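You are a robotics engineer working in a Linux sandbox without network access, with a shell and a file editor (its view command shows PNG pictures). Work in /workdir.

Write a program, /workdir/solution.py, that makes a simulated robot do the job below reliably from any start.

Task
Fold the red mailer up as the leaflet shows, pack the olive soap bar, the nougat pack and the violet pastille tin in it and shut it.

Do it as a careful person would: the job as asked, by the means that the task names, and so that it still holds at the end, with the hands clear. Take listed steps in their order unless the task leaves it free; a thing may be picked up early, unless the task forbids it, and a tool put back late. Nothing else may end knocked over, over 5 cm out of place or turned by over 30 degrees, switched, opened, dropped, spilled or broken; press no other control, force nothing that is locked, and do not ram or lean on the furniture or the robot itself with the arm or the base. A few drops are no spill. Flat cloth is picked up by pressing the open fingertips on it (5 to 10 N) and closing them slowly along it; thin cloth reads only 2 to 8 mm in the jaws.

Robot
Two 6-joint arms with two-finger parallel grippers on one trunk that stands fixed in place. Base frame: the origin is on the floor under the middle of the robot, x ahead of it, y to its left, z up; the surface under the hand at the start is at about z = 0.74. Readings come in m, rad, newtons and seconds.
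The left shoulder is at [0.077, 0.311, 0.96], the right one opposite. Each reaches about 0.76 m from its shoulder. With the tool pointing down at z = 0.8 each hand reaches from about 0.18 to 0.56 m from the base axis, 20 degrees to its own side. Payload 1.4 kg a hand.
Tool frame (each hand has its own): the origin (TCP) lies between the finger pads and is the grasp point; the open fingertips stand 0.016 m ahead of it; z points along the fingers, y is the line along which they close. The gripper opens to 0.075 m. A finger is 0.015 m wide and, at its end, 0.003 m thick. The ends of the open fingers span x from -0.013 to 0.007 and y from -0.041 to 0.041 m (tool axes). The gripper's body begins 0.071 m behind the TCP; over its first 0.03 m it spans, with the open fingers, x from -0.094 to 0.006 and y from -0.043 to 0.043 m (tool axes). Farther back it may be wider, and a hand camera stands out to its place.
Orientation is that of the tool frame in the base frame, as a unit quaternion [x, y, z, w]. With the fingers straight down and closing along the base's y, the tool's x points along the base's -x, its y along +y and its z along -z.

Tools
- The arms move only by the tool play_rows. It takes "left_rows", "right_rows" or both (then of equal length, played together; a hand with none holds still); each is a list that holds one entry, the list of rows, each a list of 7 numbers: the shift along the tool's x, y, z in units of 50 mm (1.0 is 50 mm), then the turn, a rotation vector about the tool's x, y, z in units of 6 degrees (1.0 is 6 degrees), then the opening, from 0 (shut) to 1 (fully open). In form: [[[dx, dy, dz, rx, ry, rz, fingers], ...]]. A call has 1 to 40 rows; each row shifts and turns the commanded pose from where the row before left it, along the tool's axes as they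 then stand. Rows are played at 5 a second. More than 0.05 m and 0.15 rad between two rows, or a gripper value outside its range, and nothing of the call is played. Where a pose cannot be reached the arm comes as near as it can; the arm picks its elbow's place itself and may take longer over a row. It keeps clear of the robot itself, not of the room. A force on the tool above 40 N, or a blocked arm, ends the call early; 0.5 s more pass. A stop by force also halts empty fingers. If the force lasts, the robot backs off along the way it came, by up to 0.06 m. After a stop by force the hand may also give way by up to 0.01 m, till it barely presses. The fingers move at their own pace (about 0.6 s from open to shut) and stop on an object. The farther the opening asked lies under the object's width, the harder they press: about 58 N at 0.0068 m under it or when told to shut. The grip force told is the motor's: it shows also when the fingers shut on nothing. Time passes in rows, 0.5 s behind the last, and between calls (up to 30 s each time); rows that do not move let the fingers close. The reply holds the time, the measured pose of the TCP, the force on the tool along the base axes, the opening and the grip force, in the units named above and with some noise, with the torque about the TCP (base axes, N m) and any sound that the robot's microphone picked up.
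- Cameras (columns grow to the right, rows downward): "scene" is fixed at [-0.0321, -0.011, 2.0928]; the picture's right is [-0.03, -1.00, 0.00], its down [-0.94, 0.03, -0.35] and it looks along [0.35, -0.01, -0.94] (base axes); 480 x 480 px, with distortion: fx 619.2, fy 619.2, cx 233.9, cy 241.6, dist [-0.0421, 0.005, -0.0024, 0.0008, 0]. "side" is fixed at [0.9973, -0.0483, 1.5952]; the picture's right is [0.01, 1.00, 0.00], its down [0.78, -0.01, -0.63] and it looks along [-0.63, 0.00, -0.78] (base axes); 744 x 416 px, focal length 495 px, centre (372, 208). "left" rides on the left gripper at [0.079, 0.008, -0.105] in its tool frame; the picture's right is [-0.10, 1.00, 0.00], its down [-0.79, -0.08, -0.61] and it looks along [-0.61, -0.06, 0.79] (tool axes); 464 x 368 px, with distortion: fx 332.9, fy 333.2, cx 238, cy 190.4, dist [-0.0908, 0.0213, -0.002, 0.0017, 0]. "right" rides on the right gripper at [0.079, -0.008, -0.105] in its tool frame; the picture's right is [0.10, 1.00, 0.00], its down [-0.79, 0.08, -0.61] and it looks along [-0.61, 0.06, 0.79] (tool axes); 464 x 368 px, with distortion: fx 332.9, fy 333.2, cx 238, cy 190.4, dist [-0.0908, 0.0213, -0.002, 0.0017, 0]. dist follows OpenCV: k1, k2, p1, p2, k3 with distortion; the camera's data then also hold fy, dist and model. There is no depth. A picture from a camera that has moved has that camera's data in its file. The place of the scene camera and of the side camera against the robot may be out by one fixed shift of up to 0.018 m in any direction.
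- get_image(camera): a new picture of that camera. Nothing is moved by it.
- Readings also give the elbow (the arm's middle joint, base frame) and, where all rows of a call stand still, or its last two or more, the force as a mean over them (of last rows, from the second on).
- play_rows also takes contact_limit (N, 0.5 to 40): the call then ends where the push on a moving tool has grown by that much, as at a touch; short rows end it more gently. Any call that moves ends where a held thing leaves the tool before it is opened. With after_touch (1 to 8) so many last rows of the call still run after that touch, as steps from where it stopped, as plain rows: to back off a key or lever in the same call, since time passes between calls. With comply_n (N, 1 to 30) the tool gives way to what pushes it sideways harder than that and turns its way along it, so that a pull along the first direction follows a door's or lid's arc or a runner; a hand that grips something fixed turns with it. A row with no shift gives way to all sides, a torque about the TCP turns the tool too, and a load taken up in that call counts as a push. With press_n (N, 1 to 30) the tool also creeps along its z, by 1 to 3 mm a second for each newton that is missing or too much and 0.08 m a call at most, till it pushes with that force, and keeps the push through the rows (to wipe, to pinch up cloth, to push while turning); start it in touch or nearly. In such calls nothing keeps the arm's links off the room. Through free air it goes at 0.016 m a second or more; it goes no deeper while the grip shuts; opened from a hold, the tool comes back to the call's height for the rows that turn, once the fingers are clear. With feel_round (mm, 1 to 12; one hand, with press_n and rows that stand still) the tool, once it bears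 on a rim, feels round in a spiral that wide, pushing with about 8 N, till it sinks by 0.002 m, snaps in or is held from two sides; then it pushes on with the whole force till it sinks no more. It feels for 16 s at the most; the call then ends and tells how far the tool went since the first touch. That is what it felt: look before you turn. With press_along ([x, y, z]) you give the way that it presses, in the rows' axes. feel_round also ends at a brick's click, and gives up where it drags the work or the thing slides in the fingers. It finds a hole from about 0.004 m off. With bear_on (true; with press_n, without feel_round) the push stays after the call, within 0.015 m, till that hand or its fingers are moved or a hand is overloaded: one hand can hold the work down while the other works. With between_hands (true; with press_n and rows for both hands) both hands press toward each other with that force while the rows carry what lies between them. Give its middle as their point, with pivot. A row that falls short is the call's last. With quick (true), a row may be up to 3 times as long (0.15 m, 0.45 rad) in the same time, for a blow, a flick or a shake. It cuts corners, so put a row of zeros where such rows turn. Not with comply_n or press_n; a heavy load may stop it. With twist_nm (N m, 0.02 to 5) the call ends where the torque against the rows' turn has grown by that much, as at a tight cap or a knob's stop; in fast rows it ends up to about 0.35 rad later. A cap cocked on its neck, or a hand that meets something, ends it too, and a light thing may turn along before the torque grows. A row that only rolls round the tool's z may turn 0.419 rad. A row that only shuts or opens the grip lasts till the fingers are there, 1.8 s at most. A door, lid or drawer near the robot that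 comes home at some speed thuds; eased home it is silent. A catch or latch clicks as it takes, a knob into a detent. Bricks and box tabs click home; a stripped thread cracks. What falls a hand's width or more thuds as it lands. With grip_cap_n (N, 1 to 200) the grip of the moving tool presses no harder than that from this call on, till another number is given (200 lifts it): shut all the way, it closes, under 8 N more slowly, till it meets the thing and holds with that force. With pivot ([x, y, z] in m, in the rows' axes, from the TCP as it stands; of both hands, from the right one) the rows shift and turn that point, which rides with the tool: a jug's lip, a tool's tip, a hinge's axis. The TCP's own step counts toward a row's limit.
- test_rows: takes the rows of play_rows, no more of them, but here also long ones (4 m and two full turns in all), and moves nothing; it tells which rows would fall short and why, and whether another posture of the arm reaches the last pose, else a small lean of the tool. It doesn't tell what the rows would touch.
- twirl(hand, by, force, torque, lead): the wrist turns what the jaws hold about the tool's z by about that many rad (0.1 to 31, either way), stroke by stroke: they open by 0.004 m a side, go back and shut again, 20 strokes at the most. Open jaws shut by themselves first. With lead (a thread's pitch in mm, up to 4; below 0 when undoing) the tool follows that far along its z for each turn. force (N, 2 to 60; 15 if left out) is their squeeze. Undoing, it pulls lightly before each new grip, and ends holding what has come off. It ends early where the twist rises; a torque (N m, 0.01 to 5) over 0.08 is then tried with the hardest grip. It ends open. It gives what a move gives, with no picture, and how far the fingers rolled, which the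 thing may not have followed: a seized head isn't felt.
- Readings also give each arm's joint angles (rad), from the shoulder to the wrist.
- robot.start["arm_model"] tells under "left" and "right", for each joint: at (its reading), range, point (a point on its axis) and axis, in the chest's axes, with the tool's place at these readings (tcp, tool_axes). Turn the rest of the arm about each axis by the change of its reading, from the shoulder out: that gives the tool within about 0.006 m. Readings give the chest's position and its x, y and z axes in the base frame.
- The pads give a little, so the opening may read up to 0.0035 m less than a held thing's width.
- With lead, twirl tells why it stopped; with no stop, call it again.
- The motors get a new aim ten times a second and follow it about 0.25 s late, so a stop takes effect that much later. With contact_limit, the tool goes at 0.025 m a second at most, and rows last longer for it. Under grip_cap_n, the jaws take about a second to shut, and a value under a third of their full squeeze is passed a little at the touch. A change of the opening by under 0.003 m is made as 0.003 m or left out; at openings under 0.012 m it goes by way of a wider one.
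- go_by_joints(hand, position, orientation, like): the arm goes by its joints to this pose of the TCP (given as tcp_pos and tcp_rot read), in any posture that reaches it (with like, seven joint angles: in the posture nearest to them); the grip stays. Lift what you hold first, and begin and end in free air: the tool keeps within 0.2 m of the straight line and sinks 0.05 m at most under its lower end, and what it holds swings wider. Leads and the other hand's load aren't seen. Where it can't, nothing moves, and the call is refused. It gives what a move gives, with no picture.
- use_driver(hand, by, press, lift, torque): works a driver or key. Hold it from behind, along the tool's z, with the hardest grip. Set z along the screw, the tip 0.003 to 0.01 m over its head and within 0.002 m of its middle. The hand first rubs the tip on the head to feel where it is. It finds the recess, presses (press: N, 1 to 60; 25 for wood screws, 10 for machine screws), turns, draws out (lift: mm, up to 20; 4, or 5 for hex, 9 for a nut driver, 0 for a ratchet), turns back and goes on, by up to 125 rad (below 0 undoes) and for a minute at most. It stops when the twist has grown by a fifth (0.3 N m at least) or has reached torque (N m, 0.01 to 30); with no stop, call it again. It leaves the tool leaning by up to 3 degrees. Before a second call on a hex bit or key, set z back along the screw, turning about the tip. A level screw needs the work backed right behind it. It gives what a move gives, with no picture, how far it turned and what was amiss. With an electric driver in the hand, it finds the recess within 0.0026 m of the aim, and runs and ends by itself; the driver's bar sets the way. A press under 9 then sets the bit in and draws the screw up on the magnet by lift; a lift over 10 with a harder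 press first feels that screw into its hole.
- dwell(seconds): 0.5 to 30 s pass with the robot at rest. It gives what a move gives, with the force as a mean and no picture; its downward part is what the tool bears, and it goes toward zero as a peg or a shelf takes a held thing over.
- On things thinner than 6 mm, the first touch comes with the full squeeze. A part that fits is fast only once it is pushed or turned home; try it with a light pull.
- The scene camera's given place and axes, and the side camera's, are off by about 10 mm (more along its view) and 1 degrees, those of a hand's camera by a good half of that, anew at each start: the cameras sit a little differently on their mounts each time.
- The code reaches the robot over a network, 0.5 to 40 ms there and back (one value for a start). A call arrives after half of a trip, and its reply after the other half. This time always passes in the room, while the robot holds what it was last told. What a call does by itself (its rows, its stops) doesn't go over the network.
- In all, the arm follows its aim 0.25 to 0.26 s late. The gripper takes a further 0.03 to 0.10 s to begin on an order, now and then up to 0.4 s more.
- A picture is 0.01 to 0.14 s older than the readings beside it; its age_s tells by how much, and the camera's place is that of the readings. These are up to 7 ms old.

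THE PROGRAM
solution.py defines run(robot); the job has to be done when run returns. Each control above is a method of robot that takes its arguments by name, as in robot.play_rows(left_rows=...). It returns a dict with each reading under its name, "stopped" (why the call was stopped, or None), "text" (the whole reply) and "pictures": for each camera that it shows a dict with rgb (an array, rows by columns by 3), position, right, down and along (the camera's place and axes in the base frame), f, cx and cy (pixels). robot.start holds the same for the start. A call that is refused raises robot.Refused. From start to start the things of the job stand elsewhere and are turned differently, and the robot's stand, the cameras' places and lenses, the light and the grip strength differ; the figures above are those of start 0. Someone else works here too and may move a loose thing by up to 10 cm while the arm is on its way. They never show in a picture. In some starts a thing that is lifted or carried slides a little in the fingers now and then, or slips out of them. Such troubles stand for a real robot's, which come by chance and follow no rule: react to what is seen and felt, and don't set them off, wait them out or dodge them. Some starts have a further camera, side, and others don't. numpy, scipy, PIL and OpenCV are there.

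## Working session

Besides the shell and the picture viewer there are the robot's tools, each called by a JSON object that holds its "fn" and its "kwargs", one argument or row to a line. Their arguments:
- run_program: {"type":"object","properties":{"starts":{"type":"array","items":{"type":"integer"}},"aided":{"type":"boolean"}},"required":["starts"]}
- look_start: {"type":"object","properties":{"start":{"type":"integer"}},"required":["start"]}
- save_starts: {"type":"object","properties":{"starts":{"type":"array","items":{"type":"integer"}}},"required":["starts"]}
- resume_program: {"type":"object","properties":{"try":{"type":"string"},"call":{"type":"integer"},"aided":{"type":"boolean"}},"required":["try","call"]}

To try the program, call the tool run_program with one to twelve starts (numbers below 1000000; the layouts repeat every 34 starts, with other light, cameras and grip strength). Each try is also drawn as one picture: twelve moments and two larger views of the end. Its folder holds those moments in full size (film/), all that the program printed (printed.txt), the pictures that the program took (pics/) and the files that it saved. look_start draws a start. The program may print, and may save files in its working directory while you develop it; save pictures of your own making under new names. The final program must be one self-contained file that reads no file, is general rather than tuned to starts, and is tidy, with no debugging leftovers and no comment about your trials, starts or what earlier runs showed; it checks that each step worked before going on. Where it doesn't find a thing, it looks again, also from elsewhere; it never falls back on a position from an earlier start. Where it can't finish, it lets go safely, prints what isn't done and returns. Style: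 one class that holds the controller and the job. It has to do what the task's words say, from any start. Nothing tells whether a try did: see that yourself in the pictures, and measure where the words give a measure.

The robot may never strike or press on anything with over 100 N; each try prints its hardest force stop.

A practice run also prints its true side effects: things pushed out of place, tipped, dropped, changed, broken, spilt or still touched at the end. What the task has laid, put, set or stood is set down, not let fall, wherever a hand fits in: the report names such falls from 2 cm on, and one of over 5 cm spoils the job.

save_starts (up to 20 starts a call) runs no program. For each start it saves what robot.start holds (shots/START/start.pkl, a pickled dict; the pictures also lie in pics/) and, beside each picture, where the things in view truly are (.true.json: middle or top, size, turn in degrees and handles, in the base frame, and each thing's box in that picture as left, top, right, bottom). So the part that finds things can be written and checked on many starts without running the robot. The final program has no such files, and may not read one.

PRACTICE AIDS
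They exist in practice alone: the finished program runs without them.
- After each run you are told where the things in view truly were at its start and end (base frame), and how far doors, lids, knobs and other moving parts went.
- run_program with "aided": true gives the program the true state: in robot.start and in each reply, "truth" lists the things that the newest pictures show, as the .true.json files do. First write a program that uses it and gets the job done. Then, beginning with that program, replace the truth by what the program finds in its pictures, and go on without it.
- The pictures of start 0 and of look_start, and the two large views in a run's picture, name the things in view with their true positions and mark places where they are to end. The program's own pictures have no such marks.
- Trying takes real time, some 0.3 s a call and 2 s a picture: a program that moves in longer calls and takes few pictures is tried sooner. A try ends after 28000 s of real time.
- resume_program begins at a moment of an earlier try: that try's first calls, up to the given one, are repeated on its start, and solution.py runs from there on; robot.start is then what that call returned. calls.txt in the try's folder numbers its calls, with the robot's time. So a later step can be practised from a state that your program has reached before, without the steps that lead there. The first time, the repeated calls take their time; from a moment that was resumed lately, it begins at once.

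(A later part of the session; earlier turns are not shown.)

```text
truly, at the end (base frame, m): red mailer middle [-0.068, -0.636, 0.887], turned -51.0 degrees; olive soap bar middle [0.591, 0.191, 0.748], turned 70.0 degrees; red mailer inside top [-0.065, -0.635, 0.89], turned -51.0 degrees; nougat pack middle [0.601, -0.368, 0.748], turned -70.0 degrees; violet pastille tin middle [0.677, 0.062, 0.748], turned -92.0 degrees; red mailer left back ear middle [-0.077, -0.511, 0.953], turned to -5.6 degrees (shut 90.0, open 0.0); red mailer left lid wing middle [-0.01, -0.48, 0.997], turned to -4.2 degrees (shut 90.0, open 0.0); red mailer back wall middle [-0.006, -0.599, 0.933], turned to -0.1 degrees (shut 90.0, open 0.0); red mailer lid middle [0.054, -0.561, 0.978], turned to -1.0 degrees (shut 90.0, open 0.0); red mailer left outer wall middle [-0.145, -0.541, 0.912], turned to 0.7 degrees (shut 90.0, open 0.0); red mailer left wall top middle [-0.166, -0.515, 0.919], turned to 0.3 degrees (shut 90.0, open 0.0); red mailer left inner wall middle [-0.188, -0.489, 0.926], turned to 0.4 degrees (shut 90.0, open 0.0); red mailer tuck flap middle [0.112, -0.526, 1.02], turned to 0.1 degrees (shut 90.0, open 0.0); red mailer left front ear middle [-0.198, -0.587, 0.864], turned to 0.9 degrees (shut 90.0, open 0.0); red mailer right lid wing middle [0.119, -0.642, 0.957], turned to 0.3 degrees (shut 90.0, open 0.0); red mailer right back ear middle [0.063, -0.686, 0.91], turned to 0.3 degrees (shut 90.0, open 0.0)
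truly, parts that move: red mailer left outer wall turns from 90 (shut) to 0 (open) degrees: -0 at the start, -0 to 0.8 on the way, 0.7 at the end; red mailer left wall top turns from 90 (shut) to 0 (open) degrees: -0 at the start, -0 to 0.4 on the way, 0.3 at the end; red mailer left back ear turns from 90 (shut) to 0 (open) degrees: 0 at the start, -5.6 to 1.9 on the way, -5.6 at the end; red mailer left inner wall turns from 90 (shut) to 0 (open) degrees: -0 at the start, -0 to 0.4 on the way, 0.4 at the end; red mailer tuck flap turns from 90 (shut) to 0 (open) degrees: -0 at the start, -0.1 to 0.1 on the way, 0.1 at the end; red mailer left lid wing turns from 90 (shut) to 0 (open) degrees: 0 at the start, -4.2 to 5.7 on the way, -4.2 at the end; red mailer left front ear turns from 90 (shut) to 0 (open) degrees: -0 at the start, -0 to 0.9 on the way, 0.9 at the end; red mailer lid turns from 90 (shut) to 0 (open) degrees: -0 at the start, -4.7 to 0.1 on the way, -1 at the end
While moving the nougat pack aside: stopped in row 6 (right hand): the held thing left the tool; the commanded pose is now the measured one
While turning the blank: the blank is out of reach
While turning the blank: the blank is out of reach
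While turning the blank: the blank is out of reach

start 3409: the program ran to its end; ended at 280 s after 154 calls; force stops 0; side effects: none; picture: runs/088_start3409/film.png
truly, at the start (base frame, m): red mailer middle [0.51, 0.11, 0.741], turned 156.0 degrees; olive soap bar middle [0.642, 0.305, 0.748], turned 20.0 degrees; red mailer inside top [0.508, 0.106, 0.743], turned 156.0 degrees; nougat pack middle [0.548, -0.198, 0.748], turned -34.0 degrees; violet pastille tin middle [0.4, 0.336, 0.748], turned -42.0 degrees; red mailer right lid wing middle [0.345, -0.003, 0.741], turned to 0.0 degrees (shut 90.0, open 0.0); red mailer tuck flap middle [0.408, -0.118, 0.741], turned to -0.0 degrees (shut 90.0, open 0.0); red mailer right inner wall middle [0.332, 0.189, 0.741], turned to -0.0 degrees (shut 90.0, open 0.0); red mailer lid middle [0.441, -0.045, 0.741], turned to -0.0 degrees (shut 90.0, open 0.0); red mailer right wall top middle [0.364, 0.175, 0.741], turned to -0.0 degrees (shut 90.0, open 0.0); red mailer right front ear middle [0.44, 0.233, 0.741], turned to -0.0 degrees (shut 90.0, open 0.0); red mailer right outer wall middle [0.395, 0.161, 0.741], turned to -0.0 degrees (shut 90.0, open 0.0); red mailer right back ear middle [0.372, 0.079, 0.741], turned to 0.0 degrees (shut 90.0, open 0.0); red mailer back wall middle [0.475, 0.031, 0.741], turned to -0.0 degrees (shut 90.0, open 0.0); red mailer left lid wing middle [0.537, -0.088, 0.741], turned to 0.0 degrees (shut 90.0, open 0.0); red mailer front wall middle [0.544, 0.188, 0.741], turned to 0.0 degrees (shut 90.0, open 0.0)
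truly, at the end (base frame, m): red mailer middle [0.547, 0.035, 0.745], turned 165.0 degrees; olive soap bar middle [0.642, 0.305, 0.748], turned 20.0 degrees; red mailer inside top [0.545, 0.031, 0.747], turned 165.0 degrees; nougat pack middle [0.549, -0.219, 0.748], turned -70.0 degrees; violet pastille tin middle [0.4, 0.336, 0.748], turned -42.0 degrees; red mailer back wall middle [0.524, -0.048, 0.748], turned to 1.7 degrees (shut 90.0, open 0.0); red mailer right back ear middle [0.414, -0.016, 0.746], turned to 0.7 degrees (shut 90.0, open 0.0); red mailer lid middle [0.501, -0.128, 0.754], turned to 1.1 degrees (shut 90.0, open 0.0); red mailer right lid wing middle [0.4, -0.1, 0.752], turned to 0.9 degrees (shut 90.0, open 0.0); red mailer right outer wall middle [0.426, 0.068, 0.743], turned to 0.6 degrees (shut 90.0, open 0.0); red mailer left back ear middle [0.634, -0.077, 0.75], turned to 0.0 degrees (shut 90.0, open 0.0); red mailer right wall top middle [0.392, 0.077, 0.743], turned to 0.8 degrees (shut 90.0, open 0.0); red mailer tuck flap middle [0.48, -0.205, 0.76], turned to -0.0 degrees (shut 90.0, open 0.0); red mailer left lid wing middle [0.603, -0.157, 0.756], turned to 0.8 degrees (shut 90.0, open 0.0); red mailer right inner wall middle [0.359, 0.086, 0.744], turned to 0.8 degrees (shut 90.0, open 0.0); red mailer front wall middle [0.569, 0.117, 0.743], turned to 0.9 degrees (shut 90.0, open 0.0)
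truly, parts that move: red mailer right lid wing turns from 90 (shut) to 0 (open) degrees: 0 at the start, 0 to 1 on the way, 0.9 at the end; red mailer tuck flap turns from 90 (shut) to 0 (open) degrees: -0 at the start, -0 to -0 on the way, -0 at the end; red mailer right inner wall turns from 90 (shut) to 0 (open) degrees: -0 at the start, -0 to 0.8 on the way, 0.8 at the end; red mailer lid turns from 90 (shut) to 0 (open) degrees: -0 at the start, -0.8 to 1.1 on the way, 1.1 at the end; red mailer right wall top turns from 90 (shut) to 0 (open) degrees: -0 at the start, -0 to 0.8 on the way, 0.8 at the end; red mailer right front ear turns from 90 (shut) to 0 (open) degrees: -0 at the start, -0 to 1.3 on the way, 1.3 at the end; red mailer right outer wall turns from 90 (shut) to 0 (open) degrees: -0 at the start, -0 to 0.6 on the way, 0.6 at the end; red mailer right back ear turns from 90 (shut) to 0 (open) degrees: 0 at the start, 0 to 0.9 on the way, 0.7 at the end
While moving the nougat pack aside: the nougat pack is nowhere to be seen
While finding the nougat pack: the nougat pack is nowhere to be seen
While finding the nougat pack: the nougat pack is nowhere to be seen
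While finding the nougat pack: the nougat pack is nowhere to be seen

start 3432: the program ran to its end; ended at 117 s after 65 calls; force stops 0; side effects: none; picture: runs/088_start3432/film.png
truly, at the start (base frame, m): red mailer middle [0.5, -0.054, 0.741], turned 153.0 degrees; olive soap bar middle [0.646, 0.085, 0.748], turned -105.0 degrees; red mailer inside top [0.498, -0.058, 0.743], turned 153.0 degrees; nougat pack middle [0.49, -0.426, 0.748], turned -83.0 degrees; violet pastille tin middle [0.394, 0.142, 0.748], turned 63.0 degrees; red mailer right lid wing middle [0.329, -0.157, 0.741], turned to 0.0 degrees (shut 90.0, open 0.0); red mailer lid middle [0.422, -0.205, 0.741], turned to -0.0 degrees (shut 90.0, open 0.0); red mailer tuck flap middle [0.386, -0.276, 0.741], turned to -0.0 degrees (shut 90.0, open 0.0); red mailer right back ear middle [0.36, -0.077, 0.741], turned to 0.0 degrees (shut 90.0, open 0.0); red mailer back wall middle [0.461, -0.13, 0.741], turned to -0.0 degrees (shut 90.0, open 0.0); red mailer left lid wing middle [0.516, -0.253, 0.741], turned to 0.0 degrees (shut 90.0, open 0.0); red mailer right inner wall middle [0.327, 0.035, 0.741], turned to -0.0 degrees (shut 90.0, open 0.0); red mailer right outer wall middle [0.388, 0.003, 0.741], turned to -0.0 degrees (shut 90.0, open 0.0); red mailer right wall top middle [0.357, 0.019, 0.741], turned to -0.0 degrees (shut 90.0, open 0.0); red mailer left back ear middle [0.562, -0.181, 0.741], turned to 0.0 degrees (shut 90.0, open 0.0); red mailer right front ear middle [0.437, 0.073, 0.741], turned to -0.0 degrees (shut 90.0, open 0.0)
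truly, at the end (base frame, m): red mailer middle [0.444, -0.088, 0.742], turned -157.0 degrees; olive soap bar middle [0.646, 0.085, 0.748], turned -105.0 degrees; red mailer inside top [0.445, -0.091, 0.743], turned -157.0 degrees; nougat pack middle [0.49, -0.426, 0.748], turned -83.0 degrees; violet pastille tin middle [0.394, 0.142, 0.748], turned 63.0 degrees
truly, parts that move: red mailer right lid wing turns from 90 (shut) to 0 (open) degrees: 0 at the start, 0 to 0.2 on the way, 0.2 at the end; red mailer lid turns from 90 (shut) to 0 (open) degrees: -0 at the start, -0 to -0 on the way, -0 at the end; red mailer tuck flap turns from 90 (shut) to 0 (open) degrees: -0 at the start, -0 to -0 on the way, 0 at the end; red mailer right back ear turns from 90 (shut) to 0 (open) degrees: 0 at the start, 0 to 0 on the way, 0 at the end; red mailer back wall turns from 90 (shut) to 0 (open) degrees: -0 at the start, -0 to -0 on the way, 0 at the end; red mailer left lid wing turns from 90 (shut) to 0 (open) degrees: 0 at the start, 0 to 0 on the way, 0 at the end; red mailer right inner wall turns from 90 (shut) to 0 (open) degrees: -0 at the start, -0 to -0 on the way, 0 at the end; red mailer right outer wall turns from 90 (shut) to 0 (open) degrees: -0 at the start, -0 to -0 on the way, 0 at the end

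start 6816: the program ran to its end; ended at 140 s after 95 calls; force stops 0; side effects: none; picture: runs/088_start6816/film.png
truly, at the start (base frame, m): red mailer middle [0.335, 0.003, 0.741], turned -84.0 degrees; olive soap bar middle [0.542, 0.241, 0.748], turned -63.0 degrees; red mailer inside top [0.339, 0.004, 0.743], turned -84.0 degrees; nougat pack middle [0.363, -0.272, 0.748], turned 75.0 degrees; violet pastille tin middle [0.311, 0.303, 0.748], turned 12.0 degrees; red mailer right outer wall middle [0.349, -0.121, 0.741], turned to -0.0 degrees (shut 90.0, open 0.0); red mailer right front ear middle [0.264, -0.119, 0.741], turned to -0.0 degrees (shut 90.0, open 0.0); red mailer right wall top middle [0.353, -0.156, 0.741], turned to 0.0 degrees (shut 90.0, open 0.0); red mailer right inner wall middle [0.356, -0.19, 0.741], turned to 0.0 degrees (shut 90.0, open 0.0); red mailer right back ear middle [0.431, -0.101, 0.741], turned to 0.0 degrees (shut 90.0, open 0.0); red mailer front wall middle [0.25, -0.006, 0.741], turned to -0.0 degrees (shut 90.0, open 0.0); red mailer back wall middle [0.42, 0.013, 0.741], turned to -0.0 degrees (shut 90.0, open 0.0); red mailer right lid wing middle [0.515, -0.083, 0.741], turned to 0.0 degrees (shut 90.0, open 0.0); small tower leg middle [0.299, -0.364, 0.766], turned -90.0 degrees; red mailer lid middle [0.504, 0.022, 0.741], turned to -0.0 degrees (shut 90.0, open 0.0); red mailer left front ear middle [0.239, 0.107, 0.741], turned to -0.0 degrees (shut 90.0, open 0.0)
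truly, at the end (base frame, m): red mailer middle [0.409, 0.054, 0.742], turned -154.0 degrees; olive soap bar middle [0.532, 0.288, 0.748], turned -110.0 degrees; red mailer inside top [0.411, 0.05, 0.743], turned -154.0 degrees; nougat pack middle [0.363, -0.272, 0.748], turned 75.0 degrees; violet pastille tin middle [0.311, 0.303, 0.748], turned 12.0 degrees; small tower leg middle [0.305, -0.433, 0.766], turned 90.0 degrees; small tower leg middle [0.299, -0.496, 0.766], turned 0.0 degrees; small tower leg middle [0.299, -0.364, 0.766], turned -90.0 degrees; tower arch middle [0.368, -0.47, 0.762], turned -90.0 degrees; small tower leg middle [0.299, -0.553, 0.766], turned -90.0 degrees; tower arch middle [0.368, -0.385, 0.762], turned -90.0 degrees; tower arch middle [0.42, -0.47, 0.762], turned -90.0 degrees; tower arch middle [0.42, -0.385, 0.762], turned -90.0 degrees; narrow tower shaft middle [0.34, -0.61, 0.761], turned -90.0 degrees; large tower leg middle [0.487, -0.467, 0.773], turned -90.0 degrees; large tower leg middle [0.497, -0.381, 0.773], turned 180.0 degrees
truly, parts that move: red mailer right outer wall turns from 90 (shut) to 0 (open) degrees: -0 at the start, -0 to -0 on the way, 0 at the end; red mailer right front ear turns from 90 (shut) to 0 (open) degrees: -0 at the start, -0 to -0 on the way, 0 at the end; red mailer right wall top turns from 90 (shut) to 0 (open) degrees: 0 at the start, 0 to 0 on the way, 0 at the end; red mailer right inner wall turns from 90 (shut) to 0 (open) degrees: 0 at the start, 0 to 0 on the way, 0 at the end; red mailer right back ear turns from 90 (shut) to 0 (open) degrees: 0 at the start, 0 to 0.1 on the way, 0 at the end; red mailer front wall turns from 90 (shut) to 0 (open) degrees: -0 at the start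, -0 to -0 on the way, 0 at the end; red mailer back wall turns from 90 (shut) to 0 (open) degrees: -0 at the start, -0 to -0 on the way, -0 at the end; red mailer right lid wing turns from 90 (shut) to 0 (open) degrees: 0 at the start, 0 to 0 on the way, 0 at the end

start 6819: the program ran to its end; ended at 151 s after 103 calls; force stops 0; side effects: none; picture: runs/088_start6819/film.png
truly, at the start (base frame, m): red mailer middle [0.394, -0.047, 0.741], turned -99.0 degrees; olive soap bar middle [0.521, 0.149, 0.748], turned 54.0 degrees; red mailer inside top [0.398, -0.048, 0.743], turned -99.0 degrees; nougat pack middle [0.56, -0.319, 0.748], turned -42.0 degrees; violet pastille tin middle [0.266, 0.161, 0.748], turned -107.0 degrees; red mailer right wall top middle [0.369, -0.205, 0.741], turned to 0.0 degrees (shut 90.0, open 0.0); red mailer right inner wall middle [0.364, -0.239, 0.741], turned to 0.0 degrees (shut 90.0, open 0.0); red mailer left front ear middle [0.328, 0.078, 0.741], turned to -0.0 degrees (shut 90.0, open 0.0); red mailer right outer wall middle [0.375, -0.171, 0.741], turned to -0.0 degrees (shut 90.0, open 0.0); red mailer left outer wall middle [0.413, 0.076, 0.741], turned to -0.0 degrees (shut 90.0, open 0.0); red mailer left wall top middle [0.419, 0.111, 0.741], turned to 0.0 degrees (shut 90.0, open 0.0); red mailer right back ear middle [0.46, -0.173, 0.741], turned to 0.0 degrees (shut 90.0, open 0.0); red mailer right front ear middle [0.293, -0.147, 0.741], turned to -0.0 degrees (shut 90.0, open 0.0); red mailer left inner wall middle [0.424, 0.145, 0.741], turned to 0.0 degrees (shut 90.0, open 0.0); red mailer front wall middle [0.31, -0.034, 0.741], turned to 0.0 degrees (shut 90.0, open 0.0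); red mailer right lid wing middle [0.545, -0.177, 0.741], turned to 0.0 degrees (shut 90.0, open 0.0)
truly, at the end (base frame, m): red mailer middle [0.412, -0.033, 0.742], turned -155.0 degrees; olive soap bar middle [0.622, 0.184, 0.748], turned 70.0 degrees; red mailer inside top [0.413, -0.036, 0.743], turned -155.0 degrees; nougat pack middle [0.56, -0.319, 0.748], turned -42.0 degrees; violet pastille tin middle [0.266, 0.161, 0.748], turned -107.0 degrees; small tower leg middle [0.249, -0.464, 0.766], turned -90.0 degrees; tower arch middle [0.318, -0.485, 0.762], turned -90.0 degrees; small tower leg middle [0.255, -0.533, 0.766], turned 90.0 degrees; tower arch middle [0.37, -0.485, 0.762], turned -90.0 degrees; tower arch middle [0.318, -0.57, 0.762], turned -90.0 degrees; small tower leg middle [0.249, -0.596, 0.766], turned 0.0 degrees; tower arch middle [0.37, -0.57, 0.762], turned -90.0 degrees; large tower leg middle [0.447, -0.481, 0.773], turned 180.0 degrees; small tower leg middle [0.249, -0.653, 0.766], turned -90.0 degrees; large tower leg middle [0.437, -0.567, 0.773], turned -90.0 degrees; large tower leg middle [0.52, -0.491, 0.773], turned 0.0 degrees
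truly, parts that move: red mailer right wall top turns from 90 (shut) to 0 (open) degrees: 0 at the start, 0 to 0.1 on the way, 0.1 at the end; red mailer right inner wall turns from 90 (shut) to 0 (open) degrees: 0 at the start, 0 to 0 on the way, 0 at the end; red mailer left front ear turns from 90 (shut) to 0 (open) degrees: -0 at the start, -0 to -0 on the way, 0 at the end; red mailer right outer wall turns from 90 (shut) to 0 (open) degrees: -0 at the start, -0 to -0 on the way, 0 at the end; red mailer left outer wall turns from 90 (shut) to 0 (open) degrees: -0 at the start, -0 to -0 on the way, -0 at the end; red mailer left wall top turns from 90 (shut) to 0 (open) degrees: 0 at the start, 0 to 0.1 on the way, 0.1 at the end; red mailer right back ear turns from 90 (shut) to 0 (open) degrees: 0 at the start, 0 to 0.1 on the way, 0 at the end; red mailer right front ear turns from 90 (shut) to 0 (open) degrees: -0 at the start, -0 to -0 on the way, 0 at the end
While moving the soap bar aside: the soap bar is no longer where it was

start 6805: the program ran to its end; ended at 140 s after 81 calls; force stops 0; side effects: none; picture: runs/088_start6805/film.png
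truly, at the start (base frame, m): red mailer middle [0.392, 0.013, 0.741], turned -108.0 degrees; olive soap bar middle [0.277, 0.232, 0.748], turned 5.0 degrees; red mailer inside top [0.396, 0.012, 0.743], turned -108.0 degrees; nougat pack middle [0.608, -0.229, 0.748], turned -93.0 degrees; violet pastille tin middle [0.335, 0.322, 0.748], turned 78.0 degrees; tower arch middle [0.368, -0.42, 0.762], turned -90.0 degrees; small tower leg middle [0.299, -0.503, 0.766], turned -90.0 degrees; small tower leg middle [0.299, -0.446, 0.766], turned 0.0 degrees; tower arch middle [0.42, -0.42, 0.762], turned -90.0 degrees; narrow tower shaft middle [0.34, -0.56, 0.761], turned -90.0 degrees; small tower leg middle [0.305, -0.383, 0.766], turned 90.0 degrees; large tower leg middle [0.487, -0.417, 0.773], turned -90.0 degrees; tower arch middle [0.368, -0.335, 0.762], turned -90.0 degrees; tower arch middle [0.42, -0.335, 0.762], turned -90.0 degrees; small tower leg middle [0.299, -0.314, 0.766], turned -90.0 degrees; tower base middle [0.5, -0.555, 0.747], turned -90.0 degrees
truly, at the end (base frame, m): red mailer middle [0.424, 0.109, 0.742], turned -157.0 degrees; olive soap bar middle [0.464, 0.347, 0.748], turned 90.0 degrees; red mailer inside top [0.426, 0.105, 0.743], turned -157.0 degrees; nougat pack middle [0.608, -0.229, 0.748], turned -93.0 degrees; violet pastille tin middle [0.335, 0.322, 0.748], turned 78.0 degrees; red mailer front wall middle [0.391, 0.188, 0.742], turned to 0.0 degrees (shut 90.0, open 0.0); red mailer right front ear middle [0.287, 0.143, 0.742], turned to 0.0 degrees (shut 90.0, open 0.0); red mailer left front ear middle [0.497, 0.23, 0.742], turned to 0.1 degrees (shut 90.0, open 0.0); small tower leg middle [0.299, -0.503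, 0.766], turned -90.0 degrees; small tower leg middle [0.299, -0.446, 0.766], turned 0.0 degrees; small tower leg middle [0.305, -0.383, 0.766], turned 90.0 degrees; narrow tower shaft middle [0.34, -0.56, 0.761], turned -90.0 degrees
truly, parts that move: red mailer left front ear turns from 90 (shut) to 0 (open) degrees: -0 at the start, -0 to 0.2 on the way, 0.1 at the end; red mailer left inner wall turns from 90 (shut) to 0 (open) degrees: 0 at the start, 0 to 0 on the way, 0 at the end; red mailer left wall top turns from 90 (shut) to 0 (open) degrees: 0 at the start, 0 to 0.1 on the way, 0.1 at the end; red mailer left outer wall turns from 90 (shut) to 0 (open) degrees: -0 at the start, -0 to -0 on the way, -0 at the end; red mailer front wall turns from 90 (shut) to 0 (open) degrees: 0 at the start, 0 to 0 on the way, 0 at the end; red mailer left back ear turns from 90 (shut) to 0 (open) degrees: 0 at the start, 0 to 0 on the way, 0 at the end; red mailer back wall turns from 90 (shut) to 0 (open) degrees: -0 at the start, -0 to -0 on the way, -0 at the end; red mailer right front ear turns from 90 (shut) to 0 (open) degrees: -0 at the start, -0 to -0 on the way, 0 at the end
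```

```bash
cd /workdir && for s in 6833 3403 3409 6813; do echo "=== $s"; grep -v '^truly' runs/088_start$s/printed.txt | cut -c1-260 | head -70; done
```

```text
=== 6833
While moving the nougat pack aside: the nougat pack is no longer where it was
While moving the nougat pack aside: the nougat pack is nowhere to be seen
While finding the nougat pack: the nougat pack is nowhere to be seen
While finding the nougat pack: the nougat pack is nowhere to be seen
=== 3403
While moving the nougat pack aside: stopped in row 6 (right hand): the held thing left the tool; the commanded pose is now the measured one
While turning the blank: the blank is out of reach
While turning the blank: the blank is out of reach
While turning the blank: the blank is out of reach
=== 3409
While moving the nougat pack aside: the nougat pack is nowhere to be seen
While finding the nougat pack: the nougat pack is nowhere to be seen
While finding the nougat pack: the nougat pack is nowhere to be seen
While finding the nougat pack: the nougat pack is nowhere to be seen
=== 6813
While moving the soap bar aside: stopped in row 5 (left hand): the held thing left the tool; the commanded pose is now the measured one
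While turning the blank: stopped in row 6 (right hand): the force on the tool passed its limit at 40 N (the readings are from after the stop); the commanded pose is now the measured one
While turning the blank: stopped in row 6 (right hand): the force on the tool passed its limit at 40 N (the readings are from after the stop); the commanded pose is now the measured one
```

```bash
cd /workdir && cat dev/lg; cat dev/full.py | head -150; for s in 6833 3403 ; do dev/lg 088 $s | cut -c1-300; done
```

```text
#!/usr/bin/env python3
# lg [RUN] [start] [fromstep]: compact logs, one line per step
import sys,glob,re,os
os.chdir('/workdir'); a=sys.argv[1:]; run=a[0] if a and a[0]!='.' else sorted(os.listdir('runs'))[-1][:3]
for d in sorted(glob.glob(f'runs/{run}_*')):
    if len(a)>1 and a[1]!='.' and d.split('start')[-1] not in a[1].split(','): continue
    t=open(d+'/log.txt').read(); t=re.sub(r'\n#\d+ (?![>!])',' | ',t); t=re.sub(r'(?<![\d])0\.','.',t); t=re.sub(' +',' ',t).replace('> ','')
    L=t.strip().split('\n')
    if len(a)>2: L=L[next((i for i,l in enumerate(L) if re.search(a[2],l)),len(L)-1):]
    print('==',d[5:]); print('\n'.join(l for l in L if not re.fullmatch(r'#\d+ \d+ finding [a-z ]+',l)))
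def nudge(J,side): MailerJob.nudge_back(J,side); J.see('nudged','scene')
Dev.nudge_back=nudge
def experiment(J):
    J.until=UNTIL; J.do()
def gape(J,v):
    g=MailerJob.gape(J,v); J.log('gape %.0f'%(g*1e6)); return g
Dev.gape=gape
def astray(J,grip):
    plan=J.box.copy(); r=MailerJob.astray(J,grip); seen=J.box; out=[]
    if 'red mailer' in J.T: J.box=J.true_box()
    for h in SIDE:
        e=turn('z',-J.box[2]-grip[h][0][2])@(J.pose(h)[0]-J.in_nook(*grip[h]))
        out.append('%s(%.0f %.0f z%.0f)'%(h[0],*e*1e3))
    d=J.box-plan; J.box=seen
    J.log('drag %.0f'%(r*1e3),*out,'off(%.0f %.0f %.0f)'%(d[0]*1e3,d[1]*1e3,wrap(d[2]))); return r
Dev.astray=astray
def drag(J,boxes,grip):
    J.log('NOOKS',*['%s%s ax%s'%(h[0],grip[h][0][:2],f3(np.round(turn('z',-J.box[2]-grip[h][0][2])@grip[h][1][:,2],1))) for h in SIDE],'%.0f->%.0f'%(boxes[0][2],boxes[-1][2])); MailerJob.drag(J,boxes,grip)
Dev.drag=drag
== 088_start6833
#36 5 moving soap bar aside
#59 6 moving nougat pack aside | o noug r e(4 -1 -1)
#63 !! While moving the nougat pack aside: the nougat pack is no longer where it was | = B(490 -77 100) 
#77 10 moving pastille tin aside
#95 11 turning blank | NOOKS l(121.5, 106) ax[-.4 .2 -.9] r(121.5, -106) ax[.4 .1 -.9] 100->-66 | = B(490 -77 100) | ~ UNREACH right [.5852 .0679 .7819] -.002873 [.559 1.3 .5471 .8164 1.59 1.589] | = B(490 -77 100) | = B(479 -73 88) | drag 4 l(0 -2 z2) r(-3 -1 z-4) off(5 -0 2) | = B(468 -66 75) d(5 
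#135 12 moving nougat pack aside | o noug unseen ss | o noug unseen s | o noug unseen s | o noug unseen l | o noug unseen l | o noug unseen l | o noug unseen r | o noug unseen r | o noug unseen r
#150 !! While moving the nougat pack aside: the nougat pack is nowhere to be seen | = B(425 -206 -13) tilt7
#158 14 finding nougat pack | o noug unseen ss | o noug unseen s | o noug unseen s | o noug unseen l | o noug unseen l | o noug unseen l | o noug unseen r | o noug unseen r | o noug unseen r
#173 !! While finding the nougat pack: the nougat pack is nowhere to be seen | = B(425 -206 -13) tilt7
#181 16 finding nougat pack | o noug unseen ss | o noug unseen s | o noug unseen s | o noug unseen l | o noug unseen l | o noug unseen l | o noug unseen r | o noug unseen r | o noug unseen r
#196 !! While finding the nougat pack: the nougat pack is nowhere to be seen | ABORT mishaps | clock 281.8 real 542 cpu 54
== 088_start3403
#36 5 moving soap bar aside
#53 6 moving nougat pack aside | ~ STOP stopped in row 6 (right hand): the held thing left the tool; the commanded pose is now the measured one []
#66 !! While moving the nougat pack aside: stopped in row 6 (right hand): the held thing left the tool; the commanded pose is now the measured one | = B(457 -190 114) 
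#78 10 moving nougat pack aside | ~ UNREACH right [.5916 -.3719 .8388] -.009548 [-.1324 1.149 .5405 1.193 1.475 -.4118] | ~ UNREACH right [.5939 -.3722 .8356] -.03886 [-.1323 1.156 .5404 1.185 1.475 -.4118]
#100 11 turning blank | NOOKS l(121.5, -106) ax[0 -.4 -.9] r(121.5, 106) ax[-.2 -.1 -1] 114->294 | = B(457 -190 114) | = B(457 -190 114) | = B(456 -186 123) d(-10 -9 -6) | drag 6 l(-6 7 z1) r(1 4 z3) off(-7 -8 -6) | = B(471 -165 141) d(-2 -1 -3) | drag 14 l(-16 4 z2) r(3 4 z2) off(2 -0 -3) | = B(472
#130 12 turning blank | NOOKS l(121.5, -106) ax[-.3 -.2 -.9] r(121.5, 106) ax[-.1 .2 -1] 178->294 | = B(471 -124 178) | = B(471 -125 178) | = B(454 -131 -176) d(-16 -23 -8) | drag 8 l(-3 3 z5) r(-7 2 z1) off(-14 -23 -9) | = B(452 -120 -165) d(-14 -27 -12) | drag 19 l(-19 5 z8) r(-12 2 z1) off(-12 -2
#154 13 turning blank | NOOKS l(121.5, -106) ax[-.2 -0 -1] r(121.5, 106) ax[-.1 .2 -1] -159->-74 | = B(458 -107 -159) | = B(459 -107 -159) | = B(454 -127 -156) d(-1 -33 -9) | drag 14 l(1 5 z3) r(-13 2 z1) off(1 -32 -9) | = B(454 -127 -156) d(3 -45 -20) | drag 15 l(1 4 z4) r(-15 0 z0) off(6 -45 -20) 
#190 14 turning blank | NOOKS l(121.5, -106) ax[-.6 -0 -.8] r(121.5, 106) ax[0 .2 -1] -134->-66 | = B(498 -49 -134) | = B(498 -49 -134) | = B(498 -50 -134) d(10 -4 -8) | drag 14 l(15 5 z5) r(6 -0 z0) off(13 -4 -9) | = B(498 -49 -134) d(21 -8 -17) | drag 14 l(14 7 z4) r(6 -0 z-0) off(23 -7 -17) | = B
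#223 15 turning blank
#223 !! While turning the blank: the blank is out of reach | = B(40 -150 175) e(108 486 136) tilt36
#234 19 turning blank
#234 !! While turning the blank: the blank is out of reach | = B(40 -150 175) e(108 486 136) tilt36
#245 23 turning blank
#245 !! While turning the blank: the blank is out of reach | ABORT mishaps | clock 324.1 real 650 cpu 63
```

```bash
cd /workdir && dev/lg 088 . 'turning blank' | grep -E '^==|turning blank' | sed -E 's/ \| = B\([^)]*\)( d\([^)]*\))?( e\([^)]*\))?//g; s/ \| ~ UNREACH[^|]*/ U/g' | sed 's/ | drag/\n     drag/g' | cut -c1-200
```

```text
== 088_start3403
#100 11 turning blank | NOOKS l(121.5, -106) ax[0 -.4 -.9] r(121.5, 106) ax[-.2 -.1 -1] 114->294
     drag 6 l(-6 7 z1) r(1 4 z3) off(-7 -8 -6)
     drag 14 l(-16 4 z2) r(3 4 z2) off(2 -0 -3)
     drag 15 l(-17 3 z3) r(2 4 z2) off(-2 -1 -5) RBE=4/0
     drag 15 l(-16 5 z4) r(3 4 z2) off(-5 -15 -13) RBE=0
     drag 32 l(-29 16 z7) r(-0 4 z2) off(-3 -12 -12) 
#130 12 turning blank | NOOKS l(121.5, -106) ax[-.3 -.2 -.9] r(121.5, 106) ax[-.1 .2 -1] 178->294
     drag 8 l(-3 3 z5) r(-7 2 z1) off(-14 -23 -9)
     drag 19 l(-19 5 z8) r(-12 2 z1) off(-12 -26 -12)
     drag 48 l(-38 29 z8) r(-14 0 z1) off(3 -26 -21) 
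#154 13 turning blank | NOOKS l(121.5, -106) ax[-.2 -0 -1] r(121.5, 106) ax[-.1 .2 -1] -159->-74
     drag 14 l(1 5 z3) r(-13 2 z1) off(1 -32 -9)
     drag 15 l(1 4 z4) r(-15 0 z0) off(6 -45 -20)
     drag 16 l(-0 4 z3) r(-16 1 z0) off(11 -56 -32)
     drag 16 l(-1 4 z3) r(-16 2 z-0) off(18 -65 -43)
     drag 16 l(-0 4 z2) r(-17 -1 z-1) off(32 -18 -27)
     drag 16 l(-2 1 z1) r(-17 -0 z-0) off(38 -14 -35) LW=5/0
     drag 17 l(-3 1 z0) r(-19 -1 z-1) off(49 -8 -42)
     drag 17 l(-4 1 z1) r(-18 1 z-0) off(51 -6 -45)
#190 14 turning blank | NOOKS l(121.5, -106) ax[-.6 -0 -.8] r(121.5, 106) ax[0 .2 -1] -134->-66
     drag 14 l(15 5 z5) r(6 -0 z0) off(13 -4 -9)
     drag 14 l(14 7 z4) r(6 -0 z-0) off(23 -7 -17)
     drag 11 l(10 10 z5) r(5 0 z-1) off(34 -11 -26)
     drag 8 l(8 8 z4) r(-2 1 z-1) off(45 -17 -32) LW=1
     drag 11 l(3 5 z4) r(-11 1 z-1) off(53 -24 -38)
     drag 14 l(-3 1 z4) r(-15 2 z-0) off(54 -0 -26)
     drag 43 l(-23 36 z6) r(-16 2 z0) off(68 13 -33) tilt36 LBE=-6/0 LW=-4/0
#223 15 turning blank
#234 19 turning blank
#245 23 turning blank
== 088_start3409
#63 6 turning blank | NOOKS l(-61.5, 145.5) ax[.4 -.4 -.8] r(121.5, -106) ax[0 0 -1] -114->-66
     drag 17 l(-4 18 z0) r(-1 -1 z-0) off(9 -7 -5)
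     drag 57 l(-19 57 z1) r(-2 -0 z1) off(29 -17 -14) tilt2
== 088_start3432
#36 5 turning blank | NOOKS l(121.5, -106) ax[-.5 .3 -.8] r(121.5, 106) ax[.1 .2 -1] -117->-66
     drag 9 l(-3 1 z3) r(-10 -0 z-1) off(13 -6 -6)
     drag 9 l(-7 0 z3) r(-7 1 z-1) off(9 1 -2)
     drag 13 l(-11 0 z2) r(-5 0 z-1) off(5 2 -1)
     drag 13 l(-11 1 z2) r(-5 2 z-2) off(4 1 -1) 
== 088_start6801
#78 7 turning blank | NOOKS l(-61.5, 145.5) ax[0 0 -1] r(61.5, -145.5) ax[.1 .2 -1] 28->-66
     drag 7 l(0 1 z2) r(-9 -4 z1) off(9 5 3)
     drag 6 l(-2 -1 z1) r(-8 -3 z1) off(6 2 3)
     drag 6 l(-2 -2 z0) r(-7 -2 z1) off(-0 -3 5)
     drag 7 l(-3 -1 z0) r(-7 0 z2) off(-10 -7 7)
     drag 7 l(-3 -2 z0) r(-8 -1 z2) off(-18 -9 11)
     drag 6 l(-4 3 z0) r(-5 -1 z2) off(3 -4 1)
     drag 6 l(-5 4 z-1) r(-6 -3 z2) off(3 -3 0)
     drag 6 l(-7 4 z-1) r(-4 -3 z2) off(2 -1 0) 
== 088_start6805
#55 6 turning blank | NOOKS l(-61.5, 145.5) ax[0 0 -1] r(61.5, -145.5) ax[0 0 -1] -18->-66
     drag 5 l(-3 1 z1) r(-3 1 z1) off(-5 -6 4)
     drag 5 l(-4 5 z-0) r(-3 3 z1) off(3 -5 -0)
     drag 4 l(-5 4 z0) r(-1 1 z1) off(0 -3 -1)
     drag 5 l(-7 5 z-0) r(1 -2 z1) off(4 -1 -1) 
== 088_start6811
#80 7 turning blank | NOOKS l(121.5, -106) ax[-.2 -.4 -.9] r(121.5, 106) ax[-.4 .1 -.9] 163->294
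     drag 12 l(-13 4 z3) r(2 2 z2) off(2 1 -2)
     drag 19 l(-18 6 z5) r(-0 1 z1) off(3 2 -2)
     drag 38 l(-30 28 z6) r(2 3 z2) off(9 -3 -8) 
#109 8 turning blank | NOOKS l(121.5, -106) ax[-.3 -.3 -.9] r(121.5, 106) ax[-.3 .3 -.9] -171->-66
     drag 7 l(-2 4 z2) r(-7 1 z1) off(1 -1 -1)
     drag 13 l(-0 5 z3) r(-13 0 z1) off(0 -4 1)
     drag 15 l(2 4 z3) r(-16 -0 z1) off(2 -9 -2)
     drag 15 l(1 3 z2) r(-16 0 z0) off(7 -13 -6)
     drag 14 l(1 1 z2) r(-15 -0 z0) off(11 -7 -6)
     drag 10 l(-1 -0 z2) r(-12 1 z-1) off(7 -2 -3)
     drag 6 l(-4 0 z1) r(-8 3 z-1) off(4 2 -1)
     drag 10 l(-7 -2 z1) r(-6 2 z-1) off(2 1 1) 
== 088_start6812
#61 6 turning blank | NOOKS l(61.5, 145.5) ax[-.4 -.1 -.9] r(-61.5, -145.5) ax[.2 .1 -1] 88->-66
     drag 10 l(1 -1 z3) r(1 -9 z-2) off(5 -6 9)
     drag 7 l(-0 -3 z3) r(-1 -9 z-2) off(2 -14 8)
     drag 5 l(-1 -3 z3) r(-3 -7 z-0) off(5 -5 2)
     drag 5 l(-1 -3 z2) r(-4 -7 z1) off(6 -5 2)
     drag 6 l(-1 -3 z3) r(-5 -6 z1) off(5 -6 2)
     drag 6 l(-3 -1 z2) r(-5 -4 z1) off(6 -5 1)
     drag 8 l(-4 1 z2) r(-7 -2 z1) off(3 -5 -0)
     drag 8 l(-6 1 z2) r(-7 -3 z2) off(4 -4 -0)
     drag 8 l(-4 2 z1) r(-6 -5 z3) off(-7 -7 3)
     drag 5 l(-6 3 z0) r(0 -8 z2) off(-6 -13 3)
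     drag 7 l(-5 -2 z-0) r(3 -9 z3) off(0 -19 4)
     drag 6 l(-4 -1 z-1) r(2 -7 z3) off(-2 -20 7) 
#112 7 turning blank | NOOKS l(-61.5, 145.5) ax[0 0 -1] r(61.5, -145.5) ax[0 0 -1] -58->-66
     drag 4 l(2 7 z1) r(-2 -5 z1) off(2 -2 1)
     drag 5 l(1 6 z-0) r(-3 -5 z2) off(-2 -5 2)
     drag 5 l(4 8 z-0) r(-6 -2 z2) off(-6 -8 2)
     drag 7 l(4 7 z0) r(-7 -1 z2) off(-9 -11 3) 
== 088_start6813
#84 10 turning blank | NOOKS l(121.5, -106) ax[-.1 -.2 -1] r(121.5, 106) ax[-.5 -.1 -.8] 155->294
     drag 8 l(-7 5 z2) r(3 1 z3) off(-0 -4 -5)
     drag 12 l(-11 4 z2) r(0 0 z2) off(3 -6 -5)
     drag 13 l(-11 3 z3) r(-1 0 z3) off(5 -18 -12)
     drag 13 l(-12 4 z4) r(-0 0 z2) off(11 -29 -20) RBE=5/0
     drag 15 l(-12 4 z7) r(-3 -0 z3) off(25 -39 -26)
     drag 15 l(-11 4 z7) r(-4 -1 z3) off(37 -43 -33) RBE=14/0
     drag 15 l(-13 6 z3) r(-4 0 z3) off(43 -45 -41) RBE=19/0
     drag 15 l(-12 7 z3) r(-6 -0 z3) off(57 -49 -50) RBE=23/0
     drag 15 l(-13 7 z4) r(-9 1 z2) off(86 -52 -58) LW=5/0 RBE=29/0 RW=6/0
     drag 17 l(-15 8 z5) r(-8 2 z3) off(96 -50 -70) | ~ STOP stopped in row 6 (right hand): the force on the tool passed its limit at 40 N (the readings are from after the []
#161 15 turning blank | NOOKS l(-61.5, -145.5) ax[.1 -.2 -1] r(223, 84.5) ax[-.2 .1 -1] -163->-66 RBE=14/0 LW=0 RBE=14/0 RBE=14/0
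     drag 9 l(-2 10 z-0) r(1 -2 z2) off(-1 -16 -8) | ~ STOP stopped in row 6 (right hand): the force on the tool passed its limit at 40 N (the readings are from after the []
#190 19 turning blank | NOOKS l(-61.5, -145.5) ax[0 0 -1] r(223, 84.5) ax[-.1 .2 -1] -145->-66 RBE=14/0 RBE=14/0 RBE=14/0
     drag 4 l(-3 3 z1) r(-4 -6 z2) off(5 -1 1) RBE=14/0
     drag 4 l(-4 3 z1) r(-2 -4 z3) off(3 2 1) RBE=14/0
     drag 4 l(-3 3 z2) r(-2 -4 z3) off(1 4 2) RBE=14/0
     drag 4 l(-2 3 z2) r(-3 -4 z2) off(-1 6 2) RBE=14/0
     drag 3 l(-1 4 z2) r(-3 -4 z2) off(-1 5 2) RBE=14/0
     drag 5 l(1 4 z2) r(-6 -6 z1) off(-2 5 3) RBE=14/0
     drag 6 l(2 3 z2) r(-7 -6 z0) off(-4 3 4) RBE=14/0
     drag 5 l(3 2 z4) r(-9 -6 z0) off(-4 0 5) 
== 088_start6814
#104 8 turning blank | NOOKS l(121.5, -106) ax[-.2 -.4 -.9] r(121.5, 106) ax[-.4 .1 -.9] 166->294
     drag 4 l(-4 5 z3) r(0 -0 z2) off(4 -0 -2)
     drag 9 l(-11 8 z4) r(1 2 z2) off(4 -3 -5)
     drag 8 l(-8 7 z4) r(-2 1 z1) off(3 -9 -8)
     drag 28 l(-20 23 z6) r(-5 0 z1) off(7 -5 -7) 
#134 9 turning blank | NOOKS l(121.5, -106) ax[-.4 -.2 -.9] r(121.5, 106) ax[-.3 .3 -.9] -158->-66
     drag 13 l(1 6 z3) r(-13 -2 z1) off(3 -7 0)
     drag 16 l(2 5 z3) r(-15 -1 z1) off(4 -8 -1)
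     drag 17 l(2 5 z3) r(-17 -1 z0) off(11 -12 -6)
     drag 17 l(1 4 z4) r(-18 -0 z0) off(18 -19 -12)
     drag 12 l(2 2 z3) r(-15 -1 z-1) off(17 -0 -5)
     drag 10 l(0 1 z2) r(-12 -0 z-0) off(13 5 -2)
     drag 7 l(-2 -1 z2) r(-10 1 z-1) off(7 3 0)
     drag 10 l(-7 1 z2) r(-6 4 z-0) off(3 1 1) 
== 088_start6816
#57 6 turning blank | NOOKS l(-61.5, 145.5) ax[0 0 -1] r(61.5, -145.5) ax[0 0 -1] 6->-66
     drag 6 l(-2 -1 z2) r(-5 1 z0) off(9 -2 4)
     drag 7 l(-3 -3 z2) r(-8 1 z1) off(-3 -11 9)
     drag 7 l(-2 -2 z1) r(-8 1 z1) off(-11 -13 11)
     drag 6 l(-2 3 z2) r(-5 1 z1) off(-10 -7 8)
     drag 6 l(0 4 z1) r(-6 1 z1) off(-4 -9 7)
     drag 6 l(-2 2 z1) r(-7 -1 z2) off(1 -13 5)
     drag 5 l(-4 5 z0) r(-3 -0 z2) off(0 -4 -0)
     drag 5 l(-5 4 z1) r(-2 -1 z1) off(-1 -6 2) 
== 088_start6819
#76 10 turning blank | NOOKS l(-61.5, 145.5) ax[0 0 -1] r(61.5, -145.5) ax[0 0 -1] -9->-66
     drag 6 l(-4 2 z2) r(-7 -3 z-0) off(7 -1 0)
     drag 6 l(-5 3 z1) r(-7 -2 z-0) off(6 -2 1)
     drag 6 l(-6 3 z0) r(-7 -3 z1) off(5 -3 1)
     drag 7 l(-7 5 z-1) r(-5 -4 z-0) off(2 -3 1) 
== 088_start6833
#95 11 turning blank | NOOKS l(121.5, 106) ax[-.4 .2 -.9] r(121.5, -106) ax[.4 .1 -.9] 100->-66 U| drag 4 l(0 -2 z2) r(-3 -1 z-4) off(5 -0 2)
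     drag 4 l(1 -1 z2) r(-4 -3 z-4) off(7 0 2)
     drag 6 l(1 -1 z2) r(-8 -3 z-3) off(9 0 2)
     drag 10 l(2 -1 z2) r(-13 -2 z-2) off(10 -5 3)
     drag 14 l(-1 1 z2) r(-16 -1 z-2) off(6 -3 1)
     drag 14 l(-7 0 z1) r(-14 -2 z-1) off(3 1 0)
     drag 14 l(1 -3 z0) r(-15 1 z0) off(-7 -12 6)
     drag 20 l(14 -12 z0) r(-15 -0 z-0) off(-22 -33 16)
     drag 40 l(28 -26 z-1) r(-15 -1 z1) off(-44 -55 27) tilt7
```

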